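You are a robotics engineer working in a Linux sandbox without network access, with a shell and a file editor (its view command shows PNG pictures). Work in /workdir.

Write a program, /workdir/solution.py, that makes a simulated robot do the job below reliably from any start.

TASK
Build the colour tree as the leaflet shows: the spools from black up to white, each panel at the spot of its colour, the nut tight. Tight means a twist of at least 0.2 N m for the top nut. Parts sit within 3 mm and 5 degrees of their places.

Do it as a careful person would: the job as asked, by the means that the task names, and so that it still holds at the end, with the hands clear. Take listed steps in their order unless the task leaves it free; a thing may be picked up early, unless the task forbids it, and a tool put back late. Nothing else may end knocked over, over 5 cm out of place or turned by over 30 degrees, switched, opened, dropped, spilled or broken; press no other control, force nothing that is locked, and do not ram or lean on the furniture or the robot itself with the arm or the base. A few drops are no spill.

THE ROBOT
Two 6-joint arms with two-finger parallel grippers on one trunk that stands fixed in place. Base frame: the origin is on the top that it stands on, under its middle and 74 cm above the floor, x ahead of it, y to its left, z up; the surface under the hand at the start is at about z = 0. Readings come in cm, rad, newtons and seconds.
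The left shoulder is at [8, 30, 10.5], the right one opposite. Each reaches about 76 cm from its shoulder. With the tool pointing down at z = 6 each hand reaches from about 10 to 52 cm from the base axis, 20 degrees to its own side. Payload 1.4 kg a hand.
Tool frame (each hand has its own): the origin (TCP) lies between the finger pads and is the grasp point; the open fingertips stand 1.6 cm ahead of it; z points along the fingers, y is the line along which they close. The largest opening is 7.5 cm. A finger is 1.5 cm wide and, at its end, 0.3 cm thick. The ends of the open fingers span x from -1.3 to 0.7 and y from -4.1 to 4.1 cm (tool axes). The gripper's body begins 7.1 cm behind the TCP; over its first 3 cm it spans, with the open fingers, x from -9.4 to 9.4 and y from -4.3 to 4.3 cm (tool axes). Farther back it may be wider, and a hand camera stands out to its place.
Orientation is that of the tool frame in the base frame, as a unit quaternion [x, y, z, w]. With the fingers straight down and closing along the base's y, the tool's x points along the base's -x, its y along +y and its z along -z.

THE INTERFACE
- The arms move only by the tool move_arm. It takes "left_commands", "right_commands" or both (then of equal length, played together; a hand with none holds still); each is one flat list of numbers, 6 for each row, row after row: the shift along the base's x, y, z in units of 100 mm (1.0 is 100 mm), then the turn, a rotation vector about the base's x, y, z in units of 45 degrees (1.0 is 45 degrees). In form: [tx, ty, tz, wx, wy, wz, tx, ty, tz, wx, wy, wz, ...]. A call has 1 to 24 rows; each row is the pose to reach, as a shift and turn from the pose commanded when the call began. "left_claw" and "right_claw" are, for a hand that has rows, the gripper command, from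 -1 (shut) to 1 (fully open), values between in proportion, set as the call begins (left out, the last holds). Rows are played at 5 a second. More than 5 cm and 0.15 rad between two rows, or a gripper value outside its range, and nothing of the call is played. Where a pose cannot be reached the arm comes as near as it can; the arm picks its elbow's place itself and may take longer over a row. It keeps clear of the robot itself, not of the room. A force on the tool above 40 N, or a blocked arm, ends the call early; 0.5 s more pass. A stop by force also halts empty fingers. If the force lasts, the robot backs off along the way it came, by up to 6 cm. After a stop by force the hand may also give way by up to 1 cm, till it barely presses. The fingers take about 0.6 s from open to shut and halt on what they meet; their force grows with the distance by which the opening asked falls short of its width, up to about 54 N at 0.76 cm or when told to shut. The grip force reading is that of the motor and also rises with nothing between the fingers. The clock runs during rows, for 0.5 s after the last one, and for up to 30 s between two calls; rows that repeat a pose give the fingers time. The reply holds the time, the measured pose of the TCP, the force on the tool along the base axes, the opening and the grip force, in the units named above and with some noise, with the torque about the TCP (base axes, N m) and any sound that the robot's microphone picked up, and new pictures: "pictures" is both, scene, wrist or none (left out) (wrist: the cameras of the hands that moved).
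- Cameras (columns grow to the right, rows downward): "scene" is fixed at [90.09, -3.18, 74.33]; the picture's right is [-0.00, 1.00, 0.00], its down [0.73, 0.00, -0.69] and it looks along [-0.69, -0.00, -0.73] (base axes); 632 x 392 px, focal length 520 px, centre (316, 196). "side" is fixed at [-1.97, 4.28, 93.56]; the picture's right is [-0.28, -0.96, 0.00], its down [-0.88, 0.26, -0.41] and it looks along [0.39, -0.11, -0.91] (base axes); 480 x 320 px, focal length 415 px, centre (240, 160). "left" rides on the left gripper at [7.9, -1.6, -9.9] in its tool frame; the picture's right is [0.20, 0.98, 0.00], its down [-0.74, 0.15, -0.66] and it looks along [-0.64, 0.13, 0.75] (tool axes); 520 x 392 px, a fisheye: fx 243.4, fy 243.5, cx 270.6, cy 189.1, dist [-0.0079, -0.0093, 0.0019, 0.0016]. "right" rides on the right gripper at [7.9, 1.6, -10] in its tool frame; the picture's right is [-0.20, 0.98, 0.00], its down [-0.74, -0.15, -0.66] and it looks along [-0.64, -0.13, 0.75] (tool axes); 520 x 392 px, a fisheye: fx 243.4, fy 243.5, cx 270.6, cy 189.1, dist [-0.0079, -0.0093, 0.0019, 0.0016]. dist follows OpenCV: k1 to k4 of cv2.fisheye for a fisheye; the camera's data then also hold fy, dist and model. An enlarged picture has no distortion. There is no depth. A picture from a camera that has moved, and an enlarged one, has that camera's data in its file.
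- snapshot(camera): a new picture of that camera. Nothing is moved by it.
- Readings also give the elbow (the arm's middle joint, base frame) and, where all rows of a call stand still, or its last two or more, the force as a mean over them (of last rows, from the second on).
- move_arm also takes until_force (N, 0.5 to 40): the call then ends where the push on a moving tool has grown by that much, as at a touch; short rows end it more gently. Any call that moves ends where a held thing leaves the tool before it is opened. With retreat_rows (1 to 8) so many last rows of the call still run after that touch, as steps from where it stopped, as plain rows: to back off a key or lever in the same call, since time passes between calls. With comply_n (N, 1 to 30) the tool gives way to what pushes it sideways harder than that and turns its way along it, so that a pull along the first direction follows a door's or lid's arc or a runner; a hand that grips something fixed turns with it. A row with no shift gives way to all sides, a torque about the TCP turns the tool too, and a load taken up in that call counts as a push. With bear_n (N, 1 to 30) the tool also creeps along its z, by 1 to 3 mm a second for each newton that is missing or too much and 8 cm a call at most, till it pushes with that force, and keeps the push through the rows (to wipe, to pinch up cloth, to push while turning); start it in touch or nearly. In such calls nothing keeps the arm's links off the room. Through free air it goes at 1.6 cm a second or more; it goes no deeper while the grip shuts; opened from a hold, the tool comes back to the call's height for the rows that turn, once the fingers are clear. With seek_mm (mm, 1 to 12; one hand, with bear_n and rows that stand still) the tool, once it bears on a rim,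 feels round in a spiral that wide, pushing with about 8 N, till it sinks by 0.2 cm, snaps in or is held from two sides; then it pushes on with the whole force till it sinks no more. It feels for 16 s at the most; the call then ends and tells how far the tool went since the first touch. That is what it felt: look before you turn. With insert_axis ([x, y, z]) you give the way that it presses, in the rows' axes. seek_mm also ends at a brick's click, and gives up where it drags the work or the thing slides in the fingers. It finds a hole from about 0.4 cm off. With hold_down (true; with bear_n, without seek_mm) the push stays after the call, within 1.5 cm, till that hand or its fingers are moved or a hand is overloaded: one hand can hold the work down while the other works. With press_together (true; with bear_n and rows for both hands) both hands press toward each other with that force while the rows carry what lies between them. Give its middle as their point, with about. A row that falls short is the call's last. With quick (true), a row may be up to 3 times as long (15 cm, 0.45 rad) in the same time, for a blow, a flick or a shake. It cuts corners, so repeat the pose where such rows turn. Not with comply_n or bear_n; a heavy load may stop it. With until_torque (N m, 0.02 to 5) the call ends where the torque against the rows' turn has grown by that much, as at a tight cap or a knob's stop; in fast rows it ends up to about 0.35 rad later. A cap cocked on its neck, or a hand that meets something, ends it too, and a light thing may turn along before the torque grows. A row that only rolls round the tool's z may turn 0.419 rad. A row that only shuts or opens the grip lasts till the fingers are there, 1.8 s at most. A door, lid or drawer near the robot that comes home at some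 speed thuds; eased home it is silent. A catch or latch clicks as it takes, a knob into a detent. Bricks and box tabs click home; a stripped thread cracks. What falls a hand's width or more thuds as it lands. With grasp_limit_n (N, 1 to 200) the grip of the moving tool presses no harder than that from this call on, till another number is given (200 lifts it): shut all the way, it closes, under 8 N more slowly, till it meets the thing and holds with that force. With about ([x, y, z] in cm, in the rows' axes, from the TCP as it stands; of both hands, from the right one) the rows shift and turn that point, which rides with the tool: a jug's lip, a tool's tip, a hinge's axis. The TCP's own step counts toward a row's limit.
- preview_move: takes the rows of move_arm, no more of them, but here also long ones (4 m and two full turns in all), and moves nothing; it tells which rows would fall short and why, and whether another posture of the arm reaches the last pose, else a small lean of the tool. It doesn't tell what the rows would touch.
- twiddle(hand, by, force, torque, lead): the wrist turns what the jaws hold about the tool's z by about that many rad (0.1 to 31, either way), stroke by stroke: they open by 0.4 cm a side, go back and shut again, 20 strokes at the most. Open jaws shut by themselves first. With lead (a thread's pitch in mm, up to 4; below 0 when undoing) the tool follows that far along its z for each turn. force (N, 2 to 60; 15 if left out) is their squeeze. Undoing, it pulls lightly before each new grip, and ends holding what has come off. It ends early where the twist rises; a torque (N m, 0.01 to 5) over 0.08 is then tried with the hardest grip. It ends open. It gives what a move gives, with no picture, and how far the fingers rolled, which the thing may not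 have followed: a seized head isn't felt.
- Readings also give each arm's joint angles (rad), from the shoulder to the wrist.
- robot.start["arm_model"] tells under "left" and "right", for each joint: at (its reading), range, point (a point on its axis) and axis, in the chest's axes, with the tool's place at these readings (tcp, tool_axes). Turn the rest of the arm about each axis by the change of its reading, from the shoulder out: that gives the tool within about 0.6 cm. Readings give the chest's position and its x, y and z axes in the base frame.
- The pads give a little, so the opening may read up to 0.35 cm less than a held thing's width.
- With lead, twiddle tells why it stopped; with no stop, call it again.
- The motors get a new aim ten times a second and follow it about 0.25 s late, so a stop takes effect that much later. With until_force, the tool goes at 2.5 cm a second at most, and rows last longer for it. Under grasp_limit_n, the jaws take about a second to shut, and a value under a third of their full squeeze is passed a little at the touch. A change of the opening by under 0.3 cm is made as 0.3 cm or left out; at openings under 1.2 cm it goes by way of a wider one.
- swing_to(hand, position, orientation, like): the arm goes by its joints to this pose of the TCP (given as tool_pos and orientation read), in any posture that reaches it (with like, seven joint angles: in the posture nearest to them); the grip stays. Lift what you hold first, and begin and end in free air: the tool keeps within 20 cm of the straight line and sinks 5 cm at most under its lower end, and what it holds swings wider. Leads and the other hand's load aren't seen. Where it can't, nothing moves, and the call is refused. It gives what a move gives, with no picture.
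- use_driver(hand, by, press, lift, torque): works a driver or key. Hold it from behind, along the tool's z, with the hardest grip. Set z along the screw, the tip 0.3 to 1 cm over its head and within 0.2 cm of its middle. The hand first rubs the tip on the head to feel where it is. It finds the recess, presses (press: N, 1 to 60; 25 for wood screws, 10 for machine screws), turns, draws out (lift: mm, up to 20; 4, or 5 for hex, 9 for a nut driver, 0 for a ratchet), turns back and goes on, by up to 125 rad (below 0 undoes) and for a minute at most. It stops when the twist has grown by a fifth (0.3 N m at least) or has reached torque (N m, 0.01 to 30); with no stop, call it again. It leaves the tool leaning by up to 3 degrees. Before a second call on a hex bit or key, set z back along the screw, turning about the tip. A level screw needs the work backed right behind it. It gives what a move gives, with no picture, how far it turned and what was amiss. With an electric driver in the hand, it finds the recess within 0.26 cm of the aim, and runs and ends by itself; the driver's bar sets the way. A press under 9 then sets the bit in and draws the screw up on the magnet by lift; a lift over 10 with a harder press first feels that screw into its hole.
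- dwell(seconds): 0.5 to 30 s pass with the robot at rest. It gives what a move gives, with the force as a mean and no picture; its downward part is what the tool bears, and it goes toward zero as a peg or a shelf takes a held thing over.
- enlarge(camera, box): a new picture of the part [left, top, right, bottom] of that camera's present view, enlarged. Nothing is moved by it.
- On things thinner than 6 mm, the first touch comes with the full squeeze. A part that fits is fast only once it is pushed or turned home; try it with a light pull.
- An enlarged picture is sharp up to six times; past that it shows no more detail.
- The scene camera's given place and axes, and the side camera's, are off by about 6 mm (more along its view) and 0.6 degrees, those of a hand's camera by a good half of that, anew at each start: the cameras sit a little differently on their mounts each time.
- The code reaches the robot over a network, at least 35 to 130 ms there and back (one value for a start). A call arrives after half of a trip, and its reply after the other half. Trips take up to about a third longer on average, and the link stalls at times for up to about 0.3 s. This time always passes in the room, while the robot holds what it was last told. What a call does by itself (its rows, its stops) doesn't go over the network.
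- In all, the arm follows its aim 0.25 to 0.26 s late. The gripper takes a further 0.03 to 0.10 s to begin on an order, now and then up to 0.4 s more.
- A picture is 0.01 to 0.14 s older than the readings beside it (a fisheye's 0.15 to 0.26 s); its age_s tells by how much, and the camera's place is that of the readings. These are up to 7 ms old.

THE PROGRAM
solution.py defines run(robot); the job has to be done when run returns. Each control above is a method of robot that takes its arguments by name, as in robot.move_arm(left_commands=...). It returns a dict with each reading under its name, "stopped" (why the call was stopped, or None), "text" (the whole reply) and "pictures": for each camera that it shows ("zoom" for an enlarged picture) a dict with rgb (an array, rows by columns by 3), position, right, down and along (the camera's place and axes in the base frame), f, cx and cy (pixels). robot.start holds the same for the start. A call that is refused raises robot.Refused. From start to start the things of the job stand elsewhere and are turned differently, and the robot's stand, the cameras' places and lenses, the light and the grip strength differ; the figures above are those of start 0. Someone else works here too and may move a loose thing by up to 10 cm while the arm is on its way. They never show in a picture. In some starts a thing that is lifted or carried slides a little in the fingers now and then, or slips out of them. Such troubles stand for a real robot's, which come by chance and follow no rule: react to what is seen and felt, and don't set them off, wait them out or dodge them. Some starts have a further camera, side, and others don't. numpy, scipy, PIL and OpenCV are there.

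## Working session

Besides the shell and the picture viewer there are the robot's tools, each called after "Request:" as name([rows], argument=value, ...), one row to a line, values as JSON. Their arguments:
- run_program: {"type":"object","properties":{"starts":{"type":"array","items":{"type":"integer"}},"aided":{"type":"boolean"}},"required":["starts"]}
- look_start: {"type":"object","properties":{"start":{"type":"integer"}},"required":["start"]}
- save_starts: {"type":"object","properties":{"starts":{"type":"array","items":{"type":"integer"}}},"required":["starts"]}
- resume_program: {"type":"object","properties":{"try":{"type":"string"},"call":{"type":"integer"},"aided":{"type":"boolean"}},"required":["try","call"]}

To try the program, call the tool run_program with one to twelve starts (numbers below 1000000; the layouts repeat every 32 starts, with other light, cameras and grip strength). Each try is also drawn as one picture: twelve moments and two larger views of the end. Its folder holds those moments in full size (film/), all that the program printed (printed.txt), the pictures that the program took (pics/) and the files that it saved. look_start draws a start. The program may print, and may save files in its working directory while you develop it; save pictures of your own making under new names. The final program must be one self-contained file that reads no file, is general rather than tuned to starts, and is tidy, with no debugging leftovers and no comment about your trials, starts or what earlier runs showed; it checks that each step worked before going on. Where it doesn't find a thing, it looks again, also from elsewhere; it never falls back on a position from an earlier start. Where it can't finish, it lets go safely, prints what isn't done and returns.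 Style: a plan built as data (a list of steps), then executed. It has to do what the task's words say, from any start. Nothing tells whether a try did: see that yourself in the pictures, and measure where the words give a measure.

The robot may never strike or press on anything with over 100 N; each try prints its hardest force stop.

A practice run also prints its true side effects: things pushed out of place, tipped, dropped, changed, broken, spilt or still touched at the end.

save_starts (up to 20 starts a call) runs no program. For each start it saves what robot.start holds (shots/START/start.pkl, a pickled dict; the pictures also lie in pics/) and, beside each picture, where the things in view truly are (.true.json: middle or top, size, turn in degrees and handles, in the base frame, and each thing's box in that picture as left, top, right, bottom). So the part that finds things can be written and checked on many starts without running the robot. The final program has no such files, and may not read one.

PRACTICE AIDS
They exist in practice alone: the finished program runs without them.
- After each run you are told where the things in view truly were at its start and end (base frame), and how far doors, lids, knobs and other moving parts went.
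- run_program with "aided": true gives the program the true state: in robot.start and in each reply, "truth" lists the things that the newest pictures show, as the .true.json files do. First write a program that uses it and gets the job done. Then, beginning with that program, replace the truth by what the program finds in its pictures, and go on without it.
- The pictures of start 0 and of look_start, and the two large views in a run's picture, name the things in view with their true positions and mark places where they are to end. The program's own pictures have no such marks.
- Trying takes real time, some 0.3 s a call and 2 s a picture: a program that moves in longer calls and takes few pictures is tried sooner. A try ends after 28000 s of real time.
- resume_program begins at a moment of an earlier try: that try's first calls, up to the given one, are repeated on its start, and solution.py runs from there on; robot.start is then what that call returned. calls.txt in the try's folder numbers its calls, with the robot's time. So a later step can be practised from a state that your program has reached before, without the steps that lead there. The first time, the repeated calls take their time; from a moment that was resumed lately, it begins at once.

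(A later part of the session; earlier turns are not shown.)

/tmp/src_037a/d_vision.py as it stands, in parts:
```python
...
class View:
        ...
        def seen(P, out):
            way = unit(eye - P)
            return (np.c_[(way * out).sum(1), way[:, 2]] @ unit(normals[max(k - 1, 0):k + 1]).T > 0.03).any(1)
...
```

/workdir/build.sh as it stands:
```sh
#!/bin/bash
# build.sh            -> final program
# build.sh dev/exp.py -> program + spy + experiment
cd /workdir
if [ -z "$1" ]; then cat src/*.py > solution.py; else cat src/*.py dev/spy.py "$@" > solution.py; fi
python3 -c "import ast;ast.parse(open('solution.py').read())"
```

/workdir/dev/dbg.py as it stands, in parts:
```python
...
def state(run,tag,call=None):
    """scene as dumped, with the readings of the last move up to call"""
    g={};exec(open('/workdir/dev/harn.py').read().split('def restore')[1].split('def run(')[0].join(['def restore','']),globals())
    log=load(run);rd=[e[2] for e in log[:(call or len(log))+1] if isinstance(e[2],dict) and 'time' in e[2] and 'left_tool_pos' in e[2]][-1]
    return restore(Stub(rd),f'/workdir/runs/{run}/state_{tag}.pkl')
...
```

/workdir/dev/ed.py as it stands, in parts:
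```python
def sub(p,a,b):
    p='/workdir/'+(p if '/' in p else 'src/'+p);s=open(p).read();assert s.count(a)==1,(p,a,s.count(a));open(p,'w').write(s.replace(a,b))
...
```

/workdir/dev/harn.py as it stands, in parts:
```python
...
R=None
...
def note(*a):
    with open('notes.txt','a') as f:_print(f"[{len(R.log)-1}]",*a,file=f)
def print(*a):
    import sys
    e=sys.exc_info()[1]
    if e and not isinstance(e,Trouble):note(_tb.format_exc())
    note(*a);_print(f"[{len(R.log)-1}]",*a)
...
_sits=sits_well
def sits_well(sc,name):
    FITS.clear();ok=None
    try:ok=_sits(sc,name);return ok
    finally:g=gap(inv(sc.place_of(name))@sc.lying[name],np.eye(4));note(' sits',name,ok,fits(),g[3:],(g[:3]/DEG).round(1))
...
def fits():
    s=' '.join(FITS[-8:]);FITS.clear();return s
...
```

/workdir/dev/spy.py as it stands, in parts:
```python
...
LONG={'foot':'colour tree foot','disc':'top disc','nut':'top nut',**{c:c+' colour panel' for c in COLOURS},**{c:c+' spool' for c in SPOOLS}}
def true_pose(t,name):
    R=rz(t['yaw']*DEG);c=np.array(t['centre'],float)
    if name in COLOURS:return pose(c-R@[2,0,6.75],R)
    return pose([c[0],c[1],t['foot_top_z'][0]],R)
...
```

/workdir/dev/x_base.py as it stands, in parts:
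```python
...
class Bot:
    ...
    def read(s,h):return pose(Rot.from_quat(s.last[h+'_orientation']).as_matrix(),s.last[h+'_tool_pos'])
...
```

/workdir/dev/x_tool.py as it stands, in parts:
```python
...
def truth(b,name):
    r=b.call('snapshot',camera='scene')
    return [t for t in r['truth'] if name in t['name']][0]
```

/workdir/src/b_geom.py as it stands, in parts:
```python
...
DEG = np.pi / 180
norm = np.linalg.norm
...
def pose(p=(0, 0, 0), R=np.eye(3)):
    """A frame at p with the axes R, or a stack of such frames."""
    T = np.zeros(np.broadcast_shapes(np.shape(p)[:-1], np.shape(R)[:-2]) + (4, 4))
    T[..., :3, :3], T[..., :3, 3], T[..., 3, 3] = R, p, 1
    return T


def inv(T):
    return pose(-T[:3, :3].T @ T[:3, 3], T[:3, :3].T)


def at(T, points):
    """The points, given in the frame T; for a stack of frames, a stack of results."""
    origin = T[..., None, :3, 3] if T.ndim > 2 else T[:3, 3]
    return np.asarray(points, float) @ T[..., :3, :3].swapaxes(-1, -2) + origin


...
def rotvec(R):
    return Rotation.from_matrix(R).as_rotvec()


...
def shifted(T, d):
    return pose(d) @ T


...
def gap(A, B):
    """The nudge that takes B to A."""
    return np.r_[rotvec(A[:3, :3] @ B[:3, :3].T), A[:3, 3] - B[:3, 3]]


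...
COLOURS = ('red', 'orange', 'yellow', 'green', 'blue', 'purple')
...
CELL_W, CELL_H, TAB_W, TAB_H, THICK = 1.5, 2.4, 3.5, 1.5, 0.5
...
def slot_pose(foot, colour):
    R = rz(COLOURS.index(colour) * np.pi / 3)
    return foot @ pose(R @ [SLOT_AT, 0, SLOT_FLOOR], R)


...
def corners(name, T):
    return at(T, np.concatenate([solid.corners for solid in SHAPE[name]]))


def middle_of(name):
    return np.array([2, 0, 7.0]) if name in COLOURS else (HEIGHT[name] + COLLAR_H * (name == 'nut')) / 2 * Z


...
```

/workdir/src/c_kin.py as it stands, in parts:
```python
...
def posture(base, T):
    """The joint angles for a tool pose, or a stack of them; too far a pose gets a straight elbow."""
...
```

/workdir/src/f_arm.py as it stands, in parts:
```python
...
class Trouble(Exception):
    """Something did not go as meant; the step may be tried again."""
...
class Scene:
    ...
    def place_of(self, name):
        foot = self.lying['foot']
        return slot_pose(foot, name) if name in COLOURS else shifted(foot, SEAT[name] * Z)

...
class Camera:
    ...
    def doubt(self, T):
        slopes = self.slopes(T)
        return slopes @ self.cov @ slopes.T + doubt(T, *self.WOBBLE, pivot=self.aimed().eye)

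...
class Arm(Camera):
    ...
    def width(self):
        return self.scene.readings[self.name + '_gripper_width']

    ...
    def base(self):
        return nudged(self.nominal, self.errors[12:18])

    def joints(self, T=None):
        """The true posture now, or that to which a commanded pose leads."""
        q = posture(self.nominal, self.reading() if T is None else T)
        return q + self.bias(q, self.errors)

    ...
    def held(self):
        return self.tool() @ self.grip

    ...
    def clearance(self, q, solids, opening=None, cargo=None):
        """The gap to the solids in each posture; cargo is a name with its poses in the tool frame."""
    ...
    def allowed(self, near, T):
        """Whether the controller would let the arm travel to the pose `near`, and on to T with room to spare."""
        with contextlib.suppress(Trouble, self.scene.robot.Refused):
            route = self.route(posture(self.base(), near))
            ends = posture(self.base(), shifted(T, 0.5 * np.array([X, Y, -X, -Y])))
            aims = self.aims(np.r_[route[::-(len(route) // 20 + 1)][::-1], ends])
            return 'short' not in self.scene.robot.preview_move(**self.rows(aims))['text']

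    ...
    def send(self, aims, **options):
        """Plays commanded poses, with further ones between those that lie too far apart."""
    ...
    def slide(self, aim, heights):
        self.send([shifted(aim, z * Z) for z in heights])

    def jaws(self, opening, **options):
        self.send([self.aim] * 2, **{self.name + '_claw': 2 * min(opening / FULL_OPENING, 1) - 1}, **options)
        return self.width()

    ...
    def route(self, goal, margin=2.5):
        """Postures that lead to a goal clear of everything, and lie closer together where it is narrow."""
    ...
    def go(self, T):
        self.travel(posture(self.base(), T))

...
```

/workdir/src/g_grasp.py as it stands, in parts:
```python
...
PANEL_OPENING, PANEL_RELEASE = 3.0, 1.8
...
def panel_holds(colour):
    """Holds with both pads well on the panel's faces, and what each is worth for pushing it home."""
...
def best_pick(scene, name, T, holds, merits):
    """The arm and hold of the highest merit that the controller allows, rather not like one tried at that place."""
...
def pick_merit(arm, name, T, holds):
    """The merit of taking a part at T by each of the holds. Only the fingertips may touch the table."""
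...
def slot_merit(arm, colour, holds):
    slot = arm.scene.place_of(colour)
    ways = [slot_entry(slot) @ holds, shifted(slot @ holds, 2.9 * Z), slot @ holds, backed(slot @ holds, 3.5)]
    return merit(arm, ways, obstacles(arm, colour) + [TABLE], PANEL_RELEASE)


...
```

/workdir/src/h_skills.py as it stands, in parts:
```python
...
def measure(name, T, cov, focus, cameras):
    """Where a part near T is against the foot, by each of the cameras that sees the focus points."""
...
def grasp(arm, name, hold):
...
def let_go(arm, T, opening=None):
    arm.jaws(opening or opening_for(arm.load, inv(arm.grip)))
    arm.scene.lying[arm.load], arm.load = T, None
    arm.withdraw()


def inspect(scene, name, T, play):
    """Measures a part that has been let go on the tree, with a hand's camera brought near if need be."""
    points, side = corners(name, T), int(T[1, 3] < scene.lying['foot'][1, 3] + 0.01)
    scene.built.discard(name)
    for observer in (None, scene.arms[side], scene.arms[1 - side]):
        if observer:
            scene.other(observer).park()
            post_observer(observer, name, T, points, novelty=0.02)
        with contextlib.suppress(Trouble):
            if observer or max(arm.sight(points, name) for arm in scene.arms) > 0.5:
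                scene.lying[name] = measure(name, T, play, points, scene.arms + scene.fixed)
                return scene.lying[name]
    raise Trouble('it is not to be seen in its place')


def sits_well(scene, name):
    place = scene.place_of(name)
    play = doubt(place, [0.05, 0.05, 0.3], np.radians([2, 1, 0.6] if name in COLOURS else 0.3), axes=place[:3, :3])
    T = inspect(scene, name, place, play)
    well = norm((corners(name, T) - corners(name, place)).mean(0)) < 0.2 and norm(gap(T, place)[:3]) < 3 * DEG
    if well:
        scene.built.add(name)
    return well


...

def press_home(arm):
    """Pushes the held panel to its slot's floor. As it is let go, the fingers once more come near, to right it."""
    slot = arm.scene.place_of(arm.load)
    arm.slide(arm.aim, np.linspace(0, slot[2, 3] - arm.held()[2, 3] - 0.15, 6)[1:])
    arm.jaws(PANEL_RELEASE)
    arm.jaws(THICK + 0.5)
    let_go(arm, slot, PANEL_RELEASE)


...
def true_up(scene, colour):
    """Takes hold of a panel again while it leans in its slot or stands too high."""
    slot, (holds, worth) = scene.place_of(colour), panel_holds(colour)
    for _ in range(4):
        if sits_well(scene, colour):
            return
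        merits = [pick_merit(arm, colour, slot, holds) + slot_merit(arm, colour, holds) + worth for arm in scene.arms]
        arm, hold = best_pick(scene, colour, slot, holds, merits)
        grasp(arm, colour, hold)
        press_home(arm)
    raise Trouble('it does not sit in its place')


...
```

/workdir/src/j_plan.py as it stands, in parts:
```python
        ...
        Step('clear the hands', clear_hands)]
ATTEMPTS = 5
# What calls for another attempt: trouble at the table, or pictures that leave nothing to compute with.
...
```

```bash
cd /workdir; export OMP_NUM_THREADS=1 OPENBLAS_NUM_THREADS=1; cp -r src /tmp/src_038
python - <<'E'
exec(open('dev/ed.py').read())
f='src/h_skills.py'
sub(f,'''def inspect(scene, name, T, play):
    """Measures a part that has been let go on the tree, with a hand's camera brought near if need be."""
    points, side = corners(name, T), int(T[1, 3] < scene.lying['foot'][1, 3] + 0.01)
''','''def play_of(name, place):
    """The doubt about a part that has been let go at its place."""
    return doubt(place, [0.05, 0.05, 0.3], np.radians([2, 1, 0.6] if name in COLOURS else 0.3), axes=place[:3, :3])


def inspect(scene, name):
    """Measures a part that has been let go on the tree, with a hand's camera brought near if need be."""
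    T = scene.place_of(name)
    points, side = corners(name, T), int(T[1, 3] < scene.lying['foot'][1, 3] + 0.01)
''')
sub(f,"measure(name, T, play, points, scene.arms + scene.fixed)","measure(name, T, play_of(name, T), points, scene.arms + scene.fixed)")
sub(f,'''def sits_well(scene, name):
    place = scene.place_of(name)
    play = doubt(place, [0.05, 0.05, 0.3], np.radians([2, 1, 0.6] if name in COLOURS else 0.3), axes=place[:3, :3])
    T = inspect(scene, name, place, play)
    well = norm((corners(name, T) - corners(name, place)).mean(0)) < 0.2 and norm(gap(T, place)[:3]) < 3 * DEG
''','''def sits_well(scene, name, within=0.24):
    T = inv(scene.place_of(name)) @ inspect(scene, name)
    off = at(T, middle_of(name)) - middle_of(name)
    well = norm(off) < within and abs(off[2]) < 0.2 and norm(rotvec(T[:3, :3])) < 4.5 * DEG
''')
sub(f,'''def press_home(arm):
    """Pushes the held panel to its slot's floor. As it is let go, the fingers once more come near, to right it."""
    slot = arm.scene.place_of(arm.load)
    arm.slide(arm.aim, np.linspace(0, slot[2, 3] - arm.held()[2, 3] - 0.15, 6)[1:])
    arm.jaws(PANEL_RELEASE)
    arm.jaws(THICK + 0.5)
    let_go(arm, slot, PANEL_RELEASE)
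''','''def sway(arm, slot):
    """How far to the side the middle of the panel between the open fingers lies from its place, if that is seen."""
    name = arm.load
    arm.scene.robot.dwell(seconds=0.6)
    with contextlib.suppress(Trouble):
        T = measure(name, slot, play_of(name, slot), corners(name, slot), [arm, *arm.scene.fixed])
        return at(inv(slot) @ T, middle_of(name))[1]
    return 0


def press_home(arm):
    """Pushes the held panel to its slot's floor and lets it go.
    The slot has play, so the panel may tip against one wall; then it is gripped and let go anew."""
    slot, things = arm.scene.place_of(arm.load), arm.scene.things()
    arm.slide(arm.aim, np.linspace(0, slot[2, 3] - arm.held()[2, 3] - 0.15, 6)[1:])
    opening = next((width for width in (PANEL_OPENING, 2.6, 2.2)
                    if arm.clearance(arm.joints()[None], things, width)[0] > 0.5), PANEL_RELEASE)
    for _ in range(8):
        arm.jaws(opening)
        aside = sway(arm, slot)
        if abs(aside) < 0.18:
            break
        arm.slide(shifted(arm.aim, -0.25 * aside * slot[:3, 1]), [0.3, 0.6, 0.3, 0, 0])
        arm.jaws(0)
    let_go(arm, slot, opening)
''')
sub(f,'''    """Takes hold of a panel again while it leans in its slot or stands too high."""
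    slot, (holds, worth) = scene.place_of(colour), panel_holds(colour)
    for _ in range(4):
        if sits_well(scene, colour):
            return
        merits = [pick_merit(arm, colour, slot, holds) + slot_merit(arm, colour, holds) + worth for arm in scene.arms]
        arm, hold = best_pick(scene, colour, slot, holds, merits)
        grasp(arm, colour, hold)
        press_home(arm)
    raise Trouble('it does not sit in its place')
''','''    """Takes hold of a panel again while it leans in its slot or stands too high, as far as a hand gets at it."""
    slot, (holds, worth) = scene.place_of(colour), panel_holds(colour)
    for _ in range(3):
        if sits_well(scene, colour):
            return
        merits = [pick_merit(arm, colour, slot, holds) + slot_merit(arm, colour, holds) + worth for arm in scene.arms]
        try:
            arm, hold = best_pick(scene, colour, slot, holds, merits)
        except Trouble:
            break
        grasp(arm, colour, hold)
        press_home(arm)
    if not sits_well(scene, colour):
        if not sits_well(scene, colour, within=0.5):
            raise Trouble('it does not sit in its place')
        print(f'The {colour} panel is in its slot, but leans against one wall of it.')
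''')
sub('src/f_arm.py','''            ends = posture(self.base(), shifted(T, 0.5 * np.array([X, Y, -X, -Y])))
            aims = self.aims(np.r_[route[::-(len(route) // 20 + 1)][::-1], ends])
''','''            ends = [posture(self.base(), shifted(end, 0.5 * np.array([X, Y, -X, -Y]))) for end in (T @ pose(-3 * Z), T)]
            aims = self.aims(np.concatenate([route[::-(len(route) // 16 + 1)][::-1], *ends]))
''')
sub('src/j_plan.py','ATTEMPTS = 5','ATTEMPTS = 6')
sub('dev/harn.py','''def sits_well(sc,name):
    FITS.clear();ok=None
    try:ok=_sits(sc,name);return ok''','''_sway=sway
def sway(arm,slot):
    FITS.clear();a=_sway(arm,slot);t=R.truth.get(LONG[arm.load]);F=true_pose(R.truth[LONG['foot']],'foot')
    note('  sway',round(a,2),'true',t and (t['tilt'],round(at(inv(slot_pose(F,arm.load)),t['centre'])[1],2)),'w',arm.width(),fits());return a
def sits_well(sc,name,**k):
    FITS.clear();ok=None
    try:ok=_sits(sc,name,**k);return ok''')
E
cat dev/dry.py
```

```text
# kinematic dry run of the whole plan on saved layouts; vision is mocked by belief
_n=__name__;__name__='x'
exec(open('/workdir/dev/m14.py').read())
Arm.USUAL=np.zeros(24)
class Fake:
    class Refused(Exception):pass
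    def __init__(s,start):s.start=start;s.r={k:v for k,v in start.items() if k!='pictures'};s.r['stopped']=None;s.r['text']='';s.calls=0;s.sc=None;s.nut=16.1;s.rows=0
    def preview_move(s,**k):return dict(text='')
    def move_arm(s,**k):
        s.calls+=1;s.r=dict(s.r,stopped=None)
        for a in s.sc.arms:
            c=k.get(a.name+'_commands')
            if c is None:continue
            c=np.reshape(c,(-1,6));T0=a.reading();P=[T0]+[nudged(T0,np.r_[r[3:]*45*DEG,r[:3]*10]) for r in c];s.rows+=len(c)
            for A,B in zip(P,P[1:]):
                g=gap(B,A);assert norm(g[3:])<5 and norm(g[:3])<.15,g
            s.r[a.name+'_tool_pos']=P[-1][:3,3].tolist();s.r[a.name+'_orientation']=Rotation.from_matrix(P[-1][:3,:3]).as_quat().tolist()
            cl=k.get(a.name+'_claw')
            if cl is not None:
                w=(cl+1)/2*7.5
                if w<.1:
                    th={**s.sc.lying,**{b.load:b.held() for b in s.sc.arms if b.load}}
                    n=min((n for n in th if n!='foot'),key=lambda n:clearance(P[-1][None,:3,3],0,moved(SHAPE[n],th[n]),20)-(n=='nut')*.3);w=a.span
                s.r[a.name+'_gripper_width']=w
            if 'until_torque' in k:
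                s.nut=max(SEAT['nut'],s.nut-.1)
                if s.nut==SEAT['nut']:s.r['stopped']='stopped by torque'
        return s.r
def locate(cam,name,T,own):return T
def look(cams,name,T,own):return Fit(T,own,90,100)
def measure(name,T,cov,focus,cams,*a):
    if name=="nut" and not cams[0].scene.holder("nut"):return shifted(T,(cams[0].scene.robot.nut-T[2,3])*Z)
    return T
def slot_is_empty(*a):return True
def survey(sc,*a):
    for a in sc.arms:a.park()
def dry(s):
    sc=world(s);r=sc.robot=Fake(sc.robot.start);r.sc=sc;t=time.time()
    for a in sc.arms:a.errors=np.zeros(24)
    raise_hands(sc);survey(sc);o=[]
    steps=list(PLAN[2:])
    while steps:
        st=next_step(sc,steps);steps.remove(st)
        if st.part and st.part not in sc.lying and st.part not in COLOURS:o.append(st.part+'?');continue
        c=r.calls
        try:st.action(sc,*[st.part]*bool(st.part));o.append(f"{(st.part or st.title)[:3]} {r.calls-c}")
        except (Trouble,KeyError) as e:
            o.append(f"[{st.part} FAIL {e} {_tb.extract_tb(e.__traceback__)[2:4] and [f.name for f in _tb.extract_tb(e.__traceback__)[2:5]]}]");sc.lying.pop(st.part,None)
            for a in sc.arms:a.load=None;a.withdraw()
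    print(s,' '.join(o),'rows',r.rows,'cpu',round(time.time()-t),flush=True)
if _n=='__main__':
    for s in sys.argv[1:]:dry(int(s))
```

```bash
cd /workdir; export OMP_NUM_THREADS=1 OPENBLAS_NUM_THREADS=1
python - <<'E'
exec(open('dev/ed.py').read())
sub('src/h_skills.py',"    arm.scene.robot.dwell(seconds=0.6)\n","    arm.pause()\n")
sub('src/f_arm.py',"    def jaws(self, opening, **options):","    def pause(self):\n        self.send([self.aim])\n\n    def jaws(self, opening, **options):")
E
(timeout 500 python dev/dry.py 8 1 3 &  timeout 500 python dev/dry.py 15 12 5; wait) 2>&1 | cut -c1-400
```

```text
15 bla 17 dar 19 mid 17 lig 17 whi 14 yel 30 ora 45 red 21 pur 21 blu 21 gre 20 dis 15 nut 50 red 0 ora 2 yel 0 gre 3 blu 1 pur 2 cle 1 rows 2760 cpu 89
8 bla 19 dar 21 mid 17 lig 15 whi 15 ora 51 red 43 pur 53 blu 32 gre 39 yel 42 dis 16 nut 50 red 2 ora 3 yel 0 gre 0 blu 3 pur 1 cle 1 rows 3822 cpu 130
12 bla 19 dar 20 mid 17 lig 15 whi 15 yel 52 ora 29 red 31 pur 43 blu 21 gre 38 dis 15 nut 50 red 0 ora 3 yel 1 gre 2 blu 2 pur 0 cle 1 rows 3338 cpu 53
1 bla 17 dar 17 mid 17 lig 15 whi 14 yel 21 ora 20 red 31 pur 28 blu 40 gre 28 dis 14 nut 51 red 3 ora 2 yel 2 gre 0 blu 0 pur 3 cle 1 rows 2833 cpu 28
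5 bla 18 dar 17 mid 17 lig 15 whi 14 yel 30 ora 44 red 31 pur 20 blu 21 gre 36 dis 16 nut 48 red 1 ora 0 yel 0 gre 3 blu 0 pur 3 cle 1 rows 2890 cpu 25
3 bla 18 dar 19 mid 17 lig 17 whi 15 yel 22 ora 22 red 38 pur 28 blu 30 gre 24 dis 16 nut 50 red 2 ora 1 yel 2 gre 0 blu 0 pur 3 cle 1 rows 2917 cpu 25
```

```bash
cd /workdir; ./build.sh dev/harn.py; cp -r src /tmp/src_039
```

```text
(no output)
```

Request:
run_program(starts=[161,162,163,165,167,168,170,171,174,175], aided=true)

```text
start 161: the program ran to its end; ended at 1733 s after 1282 calls; force stops 0; side effects: none; picture: runs/039_start161/film.png
truly, at the start (base frame, cm): colour tree foot middle [38.1, 9.5, 8.2], turned -97.0 degrees; black spool middle [18.6, -7.7, 1.2], turned 62.0 degrees; dark grey spool middle [27.2, 24.8, 1.2], turned 29.0 degrees; middle grey spool middle [24.3, -0.8, 1.2], turned 31.0 degrees; light grey spool middle [22.6, 6.6, 1.2], turned 121.0 degrees; white spool middle [38.0, 26.3, 1.2], turned -59.0 degrees; red colour panel middle [44.3, -11.8, 7.4], turned 12.0 degrees; orange colour panel middle [45.2, 40.0, 7.4], turned 6.0 degrees; yellow colour panel middle [45.6, -17.8, 7.4], turned 12.0 degrees; green colour panel middle [43.0, -5.7, 7.4], turned 12.0 degrees; blue colour panel middle [45.9, 33.8, 7.4], turned 6.0 degrees; purple colour panel middle [44.5, 46.1, 7.4], turned 6.0 degrees; top disc middle [21.3, 14.3, 0.4], turned 77.0 degrees; top nut middle [21.5, -17.4, 0.9], turned 34.0 degrees; slotted stand middle [43.2, -12.2, 1.1], turned 12.0 degrees; slotted stand middle [44.0, 39.6, 1.1], turned 6.0 degrees
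truly, at the end (base frame, cm): colour tree foot middle [38.1, 9.6, 8.2], turned -97.0 degrees; black spool middle [38.2, 9.6, 3.8], turned 82.0 degrees; dark grey spool middle [38.2, 9.6, 6.2], turned 62.0 degrees; middle grey spool middle [38.2, 9.5, 8.6], turned 64.0 degrees; light grey spool middle [38.2, 9.6, 11.0], turned 96.0 degrees; white spool middle [38.1, 9.6, 13.3], turned -156.0 degrees; red colour panel middle [37.7, 3.6, 7.8], turned -97.0 degrees; orange colour panel middle [42.9, 6.0, 7.8], turned -37.0 degrees; yellow colour panel middle [43.6, 11.9, 7.8], turned 24.0 degrees; green colour panel middle [38.8, 15.4, 7.8], turned 83.0 degrees; blue colour panel middle [33.4, 13.1, 7.8], turned 143.0 degrees; purple colour panel middle [32.8, 7.2, 7.8], turned -157.0 degrees; top disc middle [38.2, 9.6, 14.9], turned 101.0 degrees; top nut middle [38.1, 9.6, 16.2], turned 127.0 degrees; flat brush middle [27.2, -75.6, 17.1], turned 97.0 degrees; slotted stand middle [44.2, 39.6, 1.1], turned 7.0 degrees
[1282] The colour tree is built.

start 162: the program ran to its end; ended at 1639 s after 1233 calls; force stops 0; side effects: none; picture: runs/039_start162/film.png
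truly, at the start (base frame, cm): colour tree foot middle [37.4, 19.3, 8.2], turned 78.0 degrees; black spool middle [18.8, 1.1, 1.2], turned -24.0 degrees; dark grey spool middle [16.5, 29.0, 1.2], turned 12.0 degrees; middle grey spool middle [20.2, -13.1, 1.2], turned -97.0 degrees; light grey spool middle [28.8, 5.1, 1.2], turned -96.0 degrees; white spool middle [30.9, 34.5, 1.2], turned 122.0 degrees; red colour panel middle [41.8, -5.3, 7.4], turned 0.0 degrees; orange colour panel middle [41.5, 44.3, 7.4], turned -4.0 degrees; yellow colour panel middle [41.8, -11.4, 7.4], turned 0.0 degrees; green colour panel middle [41.8, 0.9, 7.4], turned 0.0 degrees; blue colour panel middle [41.1, 38.1, 7.4], turned -4.0 degrees; purple colour panel middle [41.9, 50.5, 7.4], turned -4.0 degrees; top disc middle [12.2, 48.2, 0.4], turned -82.0 degrees; top nut middle [14.1, -6.5, 0.9], turned 57.0 degrees; slotted stand middle [40.2, 44.1, 1.1], turned -4.0 degrees; leaflet middle [59.8, 12.2, 13.3], turned -93.0 degrees
truly, at the end (base frame, cm): colour tree foot middle [37.4, 19.3, 8.2], turned 78.0 degrees; black spool middle [37.3, 19.3, 3.8], turned 65.0 degrees; dark grey spool middle [37.3, 19.3, 6.2], turned 162.0 degrees; middle grey spool middle [37.3, 19.3, 8.6], turned -22.0 degrees; light grey spool middle [37.3, 19.4, 11.0], turned -139.0 degrees; white spool middle [37.4, 19.4, 13.3], turned 67.0 degrees; red colour panel middle [38.7, 25.1, 7.8], turned 78.0 degrees; orange colour panel middle [33.1, 23.3, 7.8], turned 138.0 degrees; yellow colour panel middle [31.8, 17.6, 7.8], turned -163.0 degrees; green colour panel middle [36.1, 13.6, 7.8], turned -102.0 degrees; blue colour panel middle [41.7, 15.3, 7.8], turned -43.0 degrees; purple colour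 panel middle [43.0, 21.1, 7.8], turned 18.0 degrees; top disc middle [37.4, 19.3, 14.9], turned -125.0 degrees; top nut middle [37.4, 19.3, 16.2], turned -146.0 degrees; flat brush middle [27.2, -65.6, 17.1], turned 97.0 degrees; flat brush middle [26.2, -66.1, 16.8], turned 98.0 degrees
[1233] The colour tree is built.

start 163: the program ran to its end; ended at 2331 s after 1814 calls; force stops 0; side effects: none; picture: runs/039_start163/film.png
truly, at the start (base frame, cm): colour tree foot middle [32.0, 4.5, 8.2], turned -79.0 degrees; black spool middle [23.1, -10.9, 1.2], turned -129.0 degrees; dark grey spool middle [24.8, 20.4, 1.2], turned 25.0 degrees; middle grey spool middle [25.9, -27.7, 1.2], turned 81.0 degrees; light grey spool middle [15.2, -3.0, 1.2], turned 35.0 degrees; white spool middle [13.5, 26.4, 1.2], turned 159.0 degrees; red colour panel middle [38.9, -15.5, 7.4], turned 26.0 degrees; orange colour panel middle [43.7, 29.4, 7.4], turned -45.0 degrees; yellow colour panel middle [41.6, -21.1, 7.4], turned 26.0 degrees; green colour panel middle [36.2, -9.9, 7.4], turned 26.0 degrees; blue colour panel middle [39.4, 25.0, 7.4], turned -45.0 degrees; purple colour panel middle [48.1, 33.9, 7.4], turned -45.0 degrees; top disc middle [49.3, 50.3, 0.4], turned -11.0 degrees; top nut middle [13.9, -14.5, 0.9], turned -47.0 degrees; slotted stand middle [42.7, 30.2, 1.1], turned -45.0 degrees; slotted stand middle [37.9, -16.3, 1.1], turned 26.0 degrees
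truly, at the end (base frame, cm): colour tree foot middle [32.0, 4.5, 8.2], turned -79.0 degrees; black spool middle [32.0, 4.4, 3.8], turned -124.0 degrees; dark grey spool middle [32.0, 4.4, 6.2], turned -20.0 degrees; middle grey spool middle [32.0, 4.4, 8.6], turned 37.0 degrees; light grey spool middle [32.0, 4.4, 11.0], turned -49.0 degrees; white spool middle [32.0, 4.4, 13.3], turned -140.0 degrees; red colour panel middle [33.1, -1.4, 7.8], turned -79.0 degrees; orange colour panel middle [37.6, 2.5, 7.8], turned -20.0 degrees; yellow colour panel middle [36.5, 8.3, 7.8], turned 40.0 degrees; green colour panel middle [30.9, 10.2, 7.8], turned 101.0 degrees; blue colour panel middle [26.5, 6.4, 7.8], turned 160.0 degrees; purple colour panel middle [27.5, 0.6, 7.8], turned -139.0 degrees; top disc middle [32.0, 4.5, 14.9], turned -34.0 degrees; top nut middle [32.0, 4.5, 16.2], turned 59.0 degrees; slotted stand middle [42.8, 30.2, 1.1], turned -44.0 degrees; slotted stand middle [38.1, -16.2, 1.1], turned 26.0 degrees
[692] Trouble with "put the yellow panel in its slot": it does not go in
[1374] Trouble with "screw the nut on tight": the left arm was stopped in row 7 (left hand): the held thing left the tool; the commanded pose is now the measured one
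[1481] Trouble with "screw the nut on tight": it is not where it was
[1814] The colour tree is built.

start 165: the program ran to its end; ended at 1636 s after 1284 calls; force stops 0; side effects: none; picture: runs/039_start165/film.png
truly, at the start (base frame, cm): colour tree foot middle [34.0, 17.2, 8.2], turned 86.0 degrees; black spool middle [7.7, 13.5, 1.2], turned 38.0 degrees; dark grey spool middle [23.8, 34.8, 1.2], turned -164.0 degrees; middle grey spool middle [15.9, 1.9, 1.2], turned 74.0 degrees; light grey spool middle [14.5, 11.6, 1.2], turned -81.0 degrees; white spool middle [29.4, 39.7, 1.2], turned -89.0 degrees; red colour panel middle [41.3, -2.7, 7.4], turned 35.0 degrees; orange colour panel middle [45.0, 44.0, 7.4], turned -36.0 degrees; yellow colour panel middle [44.8, -7.8, 7.4], turned 35.0 degrees; green colour panel middle [37.7, 2.4, 7.4], turned 35.0 degrees; blue colour panel middle [41.4, 39.0, 7.4], turned -36.0 degrees; purple colour panel middle [48.6, 49.1, 7.4], turned -36.0 degrees; top disc middle [19.6, 48.4, 0.4], turned -178.0 degrees; top nut middle [23.9, -22.5, 0.9], turned -134.0 degrees; slotted stand middle [43.9, 44.6, 1.1], turned -36.0 degrees; leaflet middle [64.9, 21.7, 13.3], turned -90.0 degrees
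truly, at the end (base frame, cm): colour tree foot middle [34.0, 17.2, 8.2], turned 86.0 degrees; black spool middle [33.9, 17.3, 3.8], turned -51.0 degrees; dark grey spool middle [34.0, 17.3, 6.2], turned 88.0 degrees; middle grey spool middle [33.9, 17.3, 8.6], turned 179.0 degrees; light grey spool middle [33.9, 17.3, 11.0], turned 9.0 degrees; white spool middle [33.9, 17.3, 13.3], turned -96.0 degrees; red colour panel middle [34.4, 23.1, 7.8], turned 86.0 degrees; orange colour panel middle [29.1, 20.5, 7.8], turned 146.0 degrees; yellow colour panel middle [28.7, 14.6, 7.8], turned -154.0 degrees; green colour panel middle [33.6, 11.4, 7.8], turned -94.0 degrees; blue colour panel middle [38.8, 14.0, 7.8], turned -34.0 degrees; purple colour panel middle [39.3, 19.9, 7.8], turned 26.0 degrees; top disc middle [33.9, 17.2, 14.9], turned 29.0 degrees; top nut middle [34.0, 17.2, 16.2], turned -54.0 degrees; flat brush middle [27.2, -65.6, 17.1], turned 97.0 degrees; flat brush middle [26.2, -66.1, 16.8], turned 98.0 degrees
[185] Trouble with "put the middle grey spool on the rod": the fingers did not get hold of it
[1284] The colour tree is built.

start 167: the program ran to its end; ended at 1942 s after 1464 calls; force stops 0; side effects: none; picture: runs/039_start167/film.png
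truly, at the start (base frame, cm): colour tree foot middle [39.3, 13.4, 8.2], turned 31.0 degrees; black spool middle [30.8, -12.1, 1.2], turned 24.0 degrees; dark grey spool middle [22.3, 17.3, 1.2], turned 172.0 degrees; middle grey spool middle [18.9, -18.9, 1.2], turned 107.0 degrees; light grey spool middle [21.2, -3.5, 1.2], turned -32.0 degrees; white spool middle [25.5, 38.6, 1.2], turned -114.0 degrees; red colour panel middle [45.4, -10.4, 7.4], turned 22.0 degrees; orange colour panel middle [43.5, 40.5, 7.4], turned 9.0 degrees; yellow colour panel middle [47.7, -16.1, 7.4], turned 22.0 degrees; green colour panel middle [43.0, -4.6, 7.4], turned 22.0 degrees; blue colour panel middle [44.5, 34.4, 7.4], turned 9.0 degrees; purple colour panel middle [42.5, 46.6, 7.4], turned 9.0 degrees; top disc middle [22.6, 9.4, 0.4], turned -111.0 degrees; top nut middle [34.8, -31.0, 0.9], turned 0.0 degrees; slotted stand middle [42.3, 40.1, 1.1], turned 9.0 degrees; slotted stand middle [44.3, -11.1, 1.1], turned 22.0 degrees
truly, at the end (base frame, cm): colour tree foot middle [39.3, 13.4, 8.2], turned 31.0 degrees; black spool middle [39.3, 13.5, 3.8], turned 58.0 degrees; dark grey spool middle [39.3, 13.5, 6.2], turned -112.0 degrees; middle grey spool middle [39.3, 13.5, 8.6], turned 141.0 degrees; light grey spool middle [39.3, 13.5, 10.9], turned 60.0 degrees; white spool middle [39.3, 13.4, 13.3], turned 124.0 degrees; red colour panel middle [44.3, 16.5, 7.8], turned 32.0 degrees; orange colour panel middle [39.2, 19.3, 7.8], turned 91.0 degrees; yellow colour panel middle [34.2, 16.2, 7.8], turned 151.0 degrees; green colour panel middle [34.3, 10.4, 7.8], turned -149.0 degrees; blue colour panel middle [39.5, 7.6, 7.8], turned -88.0 degrees; purple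 colour panel middle [44.5, 10.6, 7.8], turned -28.0 degrees; top disc middle [39.4, 13.5, 14.9], turned -138.0 degrees; top nut middle [36.4, 39.2, 0.9], turned 136.0 degrees; slotted stand middle [42.6, 40.3, 1.1], turned 9.0 degrees; flat brush middle [27.2, -75.6, 17.1], turned 97.0 degrees
[1016] Trouble with "screw the nut on tight": the left arm was stopped in row 5 (left hand): the held thing left the tool; the commanded pose is now the measured one
[1129] Trouble with "screw the nut on tight": the left arm was stopped in row 15 (left hand): the held thing left the tool; the commanded pose is now the measured one
[1212] Trouble with "screw the nut on tight": no hand can reach it
[1300] Trouble with "screw the nut on tight": something is in the way of the left hand
[1383] Trouble with "screw the nut on tight": no hand can reach it
[1464] Trouble with "screw the nut on tight": no hand can reach it
[1464] Not done: screw the nut on tight; see that the red panel still stands upright; see that the orange panel still stands upright; see that the yellow panel still stands upright; see that the green panel still stands upright; see that the blue panel still stands upright; see that the purple panel still stands upright; clear the hands

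start 168: the program ran to its end; ended at 872 s after 577 calls; force stops 0; side effects: none; picture: runs/039_start168/film.png
truly, at the start (base frame, cm): colour tree foot middle [36.7, -28.3, 8.2], turned -16.0 degrees; black spool middle [14.6, -37.7, 1.2], turned -70.0 degrees; dark grey spool middle [15.8, -20.6, 1.2], turned 68.0 degrees; middle grey spool middle [17.3, -48.2, 1.2], turned 26.0 degrees; light grey spool middle [25.0, -47.3, 1.2], turned -30.0 degrees; white spool middle [9.8, -16.9, 1.2], turned 2.0 degrees; red colour panel middle [41.5, -57.1, 7.4], turned 52.0 degrees; orange colour panel middle [36.9, -4.9, 7.4], turned -38.0 degrees; yellow colour panel middle [46.4, -60.9, 7.4], turned 52.0 degrees; green colour panel middle [36.7, -53.2, 7.4], turned 52.0 degrees; blue colour panel middle [33.0, -9.7, 7.4], turned -38.0 degrees; purple colour panel middle [40.7, 0.0, 7.4], turned -38.0 degrees; top disc middle [15.9, -3.2, 0.4], turned -115.0 degrees; top nut middle [17.5, -57.3, 0.9], turned -43.0 degrees; slotted stand middle [41.0, -58.2, 1.1], turned 52.0 degrees; slotted stand middle [35.7, -4.3, 1.1], turned -38.0 degrees
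truly, at the end (base frame, cm): colour tree foot middle [36.7, -28.3, 8.2], turned -16.0 degrees; black spool middle [36.8, -28.3, 3.8], turned 130.0 degrees; dark grey spool middle [12.7, -28.7, 1.2], turned 68.0 degrees; middle grey spool middle [17.3, -48.2, 1.2], turned 26.0 degrees; light grey spool middle [25.0, -47.3, 1.2], turned -30.0 degrees; white spool middle [9.8, -16.9, 1.2], turned 2.0 degrees; red colour panel middle [41.5, -57.1, 7.4], turned 52.0 degrees; orange colour panel middle [36.9, -4.9, 7.4], turned -38.0 degrees; yellow colour panel middle [46.4, -60.9, 7.4], turned 52.0 degrees; green colour panel middle [36.7, -53.2, 7.4], turned 52.0 degrees; blue colour panel middle [33.0, -9.7, 7.4], turned -38.0 degrees; purple colour panel middle [40.7, 0.0, 7.4], turned -38.0 degrees; top disc middle [15.9, -3.2, 0.4], turned -115.0 degrees; top nut middle [17.5, -57.3, 0.9], turned -43.0 degrees; slotted stand middle [41.0, -58.2, 1.1], turned 52.0 degrees
[142] Trouble with "put the dark grey spool on the rod": it is not where it was
[229] Trouble with "put the dark grey spool on the rod": no hand can reach it
[315] Trouble with "put the dark grey spool on the rod": no hand can reach it
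[402] Trouble with "put the dark grey spool on the rod": no hand can reach it
[489] Trouble with "put the dark grey spool on the rod": no hand can reach it
[577] Trouble with "put the dark grey spool on the rod": no hand can reach it
[577] Not done: put the dark grey spool on the rod; put the middle grey spool on the rod; put the light grey spool on the rod; put the white spool on the rod; put the yellow panel in its slot; put the orange panel in its slot; put the red panel in its slot; put the purple panel in its slot; put the blue panel in its slot; put the green panel in its slot; put the disc on the rod; screw the nut on tight; see that the red panel still stands upright; see that the orange panel still stands upright; see that the yellow panel still stands upright; see that the green panel still stands upright; see that the blue panel still stands upright; see that the purple panel still stands upright; clear the hands

start 170: the program ran to its end; ended at 1651 s after 1226 calls; force stops 0; side effects: none; picture: runs/039_start170/film.png
truly, at the start (base frame, cm): colour tree foot middle [38.7, -7.1, 8.2], turned 8.0 degrees; black spool middle [15.5, -6.9, 1.2], turned -50.0 degrees; dark grey spool middle [23.5, -6.4, 1.2], turned -71.0 degrees; middle grey spool middle [26.5, -24.8, 1.2], turned -22.0 degrees; light grey spool middle [11.0, -15.6, 1.2], turned -110.0 degrees; white spool middle [17.3, 5.3, 1.2], turned -174.0 degrees; red colour panel middle [38.8, -30.6, 7.3], turned 8.0 degrees; orange colour panel middle [37.0, 22.2, 7.4], turned -21.0 degrees; yellow colour panel middle [39.7, -37.0, 7.4], turned 8.0 degrees; green colour panel middle [37.9, -24.7, 7.4], turned 8.0 degrees; blue colour panel middle [34.8, 16.4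, 7.4], turned -21.0 degrees; purple colour panel middle [39.2, 28.0, 7.4], turned -21.0 degrees; top disc middle [15.4, 20.9, 0.4], turned -81.0 degrees; top nut middle [24.1, -32.9, 0.9], turned 156.0 degrees; slotted stand middle [37.6, -31.2, 1.1], turned 8.0 degrees; slotted stand middle [35.7, 22.4, 1.1], turned -21.0 degrees
truly, at the end (base frame, cm): colour tree foot middle [38.7, -7.1, 8.2], turned 8.0 degrees; black spool middle [38.7, -7.0, 3.8], turned -45.0 degrees; dark grey spool middle [38.7, -7.0, 6.2], turned -151.0 degrees; middle grey spool middle [38.7, -7.0, 8.6], turned 20.0 degrees; light grey spool middle [38.7, -7.0, 11.0], turned -47.0 degrees; white spool middle [38.7, -7.1, 13.3], turned 119.0 degrees; red colour panel middle [44.5, -6.3, 7.8], turned 8.0 degrees; orange colour panel middle [40.9, -1.5, 7.8], turned 68.0 degrees; yellow colour panel middle [35.1, -2.4, 7.8], turned 128.0 degrees; green colour panel middle [32.9, -7.9, 7.8], turned -171.0 degrees; blue colour panel middle [36.5, -12.6, 7.8], turned -112.0 degrees; purple colour panel middle [42.4, -11.7, 7.8], turned -51.0 degrees; top disc middle [38.7, -7.1, 14.9], turned -127.0 degrees; top nut middle [38.7, -7.1, 16.2], turned -66.0 degrees; slotted stand middle [37.8, -31.2, 1.1], turned 8.0 degrees; slotted stand middle [36.0, 22.4, 1.1], turned -21.0 degrees
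[1226] The colour tree is built.

start 171: the program ran to its end; ended at 1754 s after 1333 calls; force stops 0; side effects: none; picture: runs/039_start171/film.png
truly, at the start (base frame, cm): colour tree foot middle [31.4, 11.7, 8.2], turned -91.0 degrees; black spool middle [22.3, -0.4, 1.2], turned -93.0 degrees; dark grey spool middle [28.3, 24.1, 1.2], turned 19.0 degrees; middle grey spool middle [16.4, -8.8, 1.2], turned -150.0 degrees; light grey spool middle [44.2, 14.0, 1.2], turned 156.0 degrees; white spool middle [15.3, 26.9, 1.2], turned 31.0 degrees; red colour panel middle [44.0, -12.2, 7.4], turned 23.0 degrees; orange colour panel middle [44.5, 31.3, 7.4], turned -34.0 degrees; yellow colour panel middle [46.4, -17.9, 7.4], turned 23.0 degrees; green colour panel middle [41.6, -6.5, 7.4], turned 23.0 degrees; blue colour panel middle [41.0, 26.1, 7.4], turned -34.0 degrees; purple colour panel middle [48.0, 36.4, 7.4], turned -34.0 degrees; top disc middle [19.0, 45.1, 0.4], turned 22.0 degrees; top nut middle [6.5, -11.6, 0.9], turned 10.0 degrees; slotted stand middle [42.9, -12.9, 1.1], turned 23.0 degrees; paint pot middle [68.0, -38.0, 5.0], turned -108.0 degrees
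truly, at the end (base frame, cm): colour tree foot middle [31.4, 11.7, 8.2], turned -91.0 degrees; black spool middle [31.5, 11.7, 3.8], turned -137.0 degrees; dark grey spool middle [31.5, 11.7, 6.2], turned 60.0 degrees; middle grey spool middle [31.5, 11.7, 8.6], turned -95.0 degrees; light grey spool middle [31.5, 11.7, 11.0], turned 147.0 degrees; white spool middle [31.4, 11.7, 13.3], turned 93.0 degrees; red colour panel middle [31.3, 5.9, 7.8], turned -91.0 degrees; orange colour panel middle [36.5, 8.7, 7.8], turned -31.0 degrees; yellow colour panel middle [36.6, 14.6, 7.8], turned 29.0 degrees; green colour panel middle [31.6, 17.7, 7.8], turned 89.0 degrees; blue colour panel middle [26.4, 14.8, 7.8], turned 149.0 degrees; purple colour panel middle [26.3, 8.9, 7.8], turned -151.0 degrees; top disc middle [31.5, 11.8, 14.9], turned -130.0 degrees; top nut middle [31.4, 11.7, 16.2], turned 158.0 degrees; slotted stand middle [43.5, 31.8, 1.1], turned -34.0 degrees; flat brush middle [27.2, -75.6, 17.1], turned 97.0 degrees
[1333] The colour tree is built.

start 174: the program ran to its end; ended at 1587 s after 1171 calls; force stops 0; side effects: none; picture: runs/039_start174/film.png
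truly, at the start (base frame, cm): colour tree foot middle [36.5, 1.8, 8.2], turned -24.0 degrees; black spool middle [26.8, -16.7, 1.2], turned -66.0 degrees; dark grey spool middle [14.4, 18.7, 1.2], turned -168.0 degrees; middle grey spool middle [11.8, -13.6, 1.2], turned 167.0 degrees; light grey spool middle [20.0, -7.0, 1.2], turned -99.0 degrees; white spool middle [23.3, 17.9, 1.2], turned -1.0 degrees; red colour panel middle [41.4, -25.4, 7.4], turned 25.0 degrees; orange colour panel middle [44.6, 25.6, 7.4], turned -19.0 degrees; yellow colour panel middle [44.1, -31.0, 7.4], turned 25.0 degrees; green colour panel middle [38.8, -19.7, 7.4], turned 25.0 degrees; blue colour panel middle [42.6, 19.7, 7.4], turned -19.0 degrees; purple colour panel middle [46.5, 31.5, 7.4], turned -19.0 degrees; top disc middle [30.2, 35.1, 0.4], turned 140.0 degrees; top nut middle [30.1, -40.2, 0.9], turned -62.0 degrees; slotted stand middle [40.4, -26.1, 1.1], turned 25.0 degrees; slotted stand middle [43.3, 25.8, 1.1], turned -19.0 degrees
truly, at the end (base frame, cm): colour tree foot middle [36.5, 1.8, 8.2], turned -24.0 degrees; black spool middle [36.6, 1.8, 3.8], turned -66.0 degrees; dark grey spool middle [36.5, 1.8, 6.2], turned 81.0 degrees; middle grey spool middle [36.5, 1.8, 8.6], turned -134.0 degrees; light grey spool middle [36.6, 1.7, 11.0], turned -52.0 degrees; white spool middle [36.5, 1.7, 13.3], turned -124.0 degrees; red colour panel middle [41.9, -0.6, 7.8], turned -24.0 degrees; orange colour panel middle [41.3, 5.2, 7.8], turned 36.0 degrees; yellow colour panel middle [35.9, 7.6, 7.8], turned 96.0 degrees; green colour panel middle [31.1, 4.1, 7.8], turned 156.0 degrees; blue colour panel middle [31.7, -1.7, 7.8], turned -144.0 degrees;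 purple colour panel middle [37.1, -4.1, 7.8], turned -84.0 degrees; top disc middle [36.6, 1.8, 14.9], turned 34.0 degrees; top nut middle [36.5, 1.8, 16.2], turned 103.0 degrees; slotted stand middle [40.6, -26.0, 1.1], turned 25.0 degrees; slotted stand middle [43.5, 25.7, 1.1], turned -18.0 degrees
[285] Trouble with "put the white spool on the rod": it is not where it was
[1171] The colour tree is built.

start 175: the program ran to its end; ended at 1782 s after 951 calls; force stops 0; side effects: none; picture: runs/039_start175/film.png
truly, at the start (base frame, cm): colour tree foot middle [33.4, 24.3, 8.2], turned 84.0 degrees; black spool middle [27.6, 0.0, 1.2], turned 36.0 degrees; dark grey spool middle [16.6, 23.5, 1.2], turned -143.0 degrees; middle grey spool middle [10.6, 1.9, 1.2], turned -90.0 degrees; light grey spool middle [23.6, 8.2, 1.2], turned -86.0 degrees; white spool middle [18.6, 40.2, 1.2], turned -58.0 degrees; red colour panel middle [43.5, 3.7, 7.4], turned 12.0 degrees; orange colour panel middle [35.8, 44.8, 7.4], turned -26.0 degrees; yellow colour panel middle [44.8, -2.3, 7.4], turned 12.0 degrees; green colour panel middle [42.2, 9.8, 7.4], turned 12.0 degrees; blue colour panel middle [33.1, 39.2, 7.4], turned -26.0 degrees; purple colour panel middle [38.5, 50.4, 7.4], turned -26.0 degrees; top disc middle [13.3, 51.1, 0.4], turned -176.0 degrees; top nut middle [23.8, -17.5, 0.9], turned 15.0 degrees; slotted stand middle [34.6, 45.2, 1.1], turned -26.0 degrees; paint pot middle [68.0, -28.0, 5.0], turned -108.0 degrees
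truly, at the end (base frame, cm): colour tree foot middle [33.4, 24.3, 8.2], turned 84.0 degrees; black spool middle [33.4, 24.2, 3.8], turned 24.0 degrees; dark grey spool middle [33.4, 24.3, 6.2], turned 85.0 degrees; middle grey spool middle [33.4, 24.2, 8.6], turned -8.0 degrees; light grey spool middle [33.3, 24.3, 11.0], turned -97.0 degrees; white spool middle [28.2, 41.4, 3.4], turned 23.0 degrees; red colour panel middle [43.5, 3.7, 7.4], turned 12.0 degrees; orange colour panel middle [35.8, 44.8, 7.4], turned -26.0 degrees; yellow colour panel middle [44.8, -2.3, 7.4], turned 12.0 degrees; green colour panel middle [42.2, 9.8, 7.4], turned 12.0 degrees; blue colour panel middle [33.1, 39.2, 7.4], turned -26.0 degrees; purple colour panel middle [38.5, 50.4, 7.4], turned -26.0 degrees; top disc middle [13.3, 51.1, 0.4], turned -176.0 degrees; top nut middle [23.8, -17.5, 0.9], turned 15.0 degrees; flat brush middle [27.2, -65.6, 17.1], turned 97.0 degrees; flat brush middle [26.2, -66.1, 16.8], turned 98.0 degrees
[278] Trouble with "put the white spool on the rod": the left arm was stopped in row 7 (left hand): the held thing left the tool; the commanded pose is now the measured one
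[418] Trouble with "put the white spool on the rod": it is not to be found
[550] Trouble with "put the white spool on the rod": it is not to be found
[688] Trouble with "put the white spool on the rod": it is not to be found
[820] Trouble with "put the white spool on the rod": it is not to be found
[951] Trouble with "put the white spool on the rod": it is not to be found
[951] Not done: put the white spool on the rod; put the yellow panel in its slot; put the orange panel in its slot; put the red panel in its slot; put the purple panel in its slot; put the blue panel in its slot; put the green panel in its slot; put the disc on the rod; screw the nut on tight; see that the red panel still stands upright; see that the orange panel still stands upright; see that the yellow panel still stands upright; see that the green panel still stands upright; see that the blue panel still stands upright; see that the purple panel still stands upright; clear the hands
```

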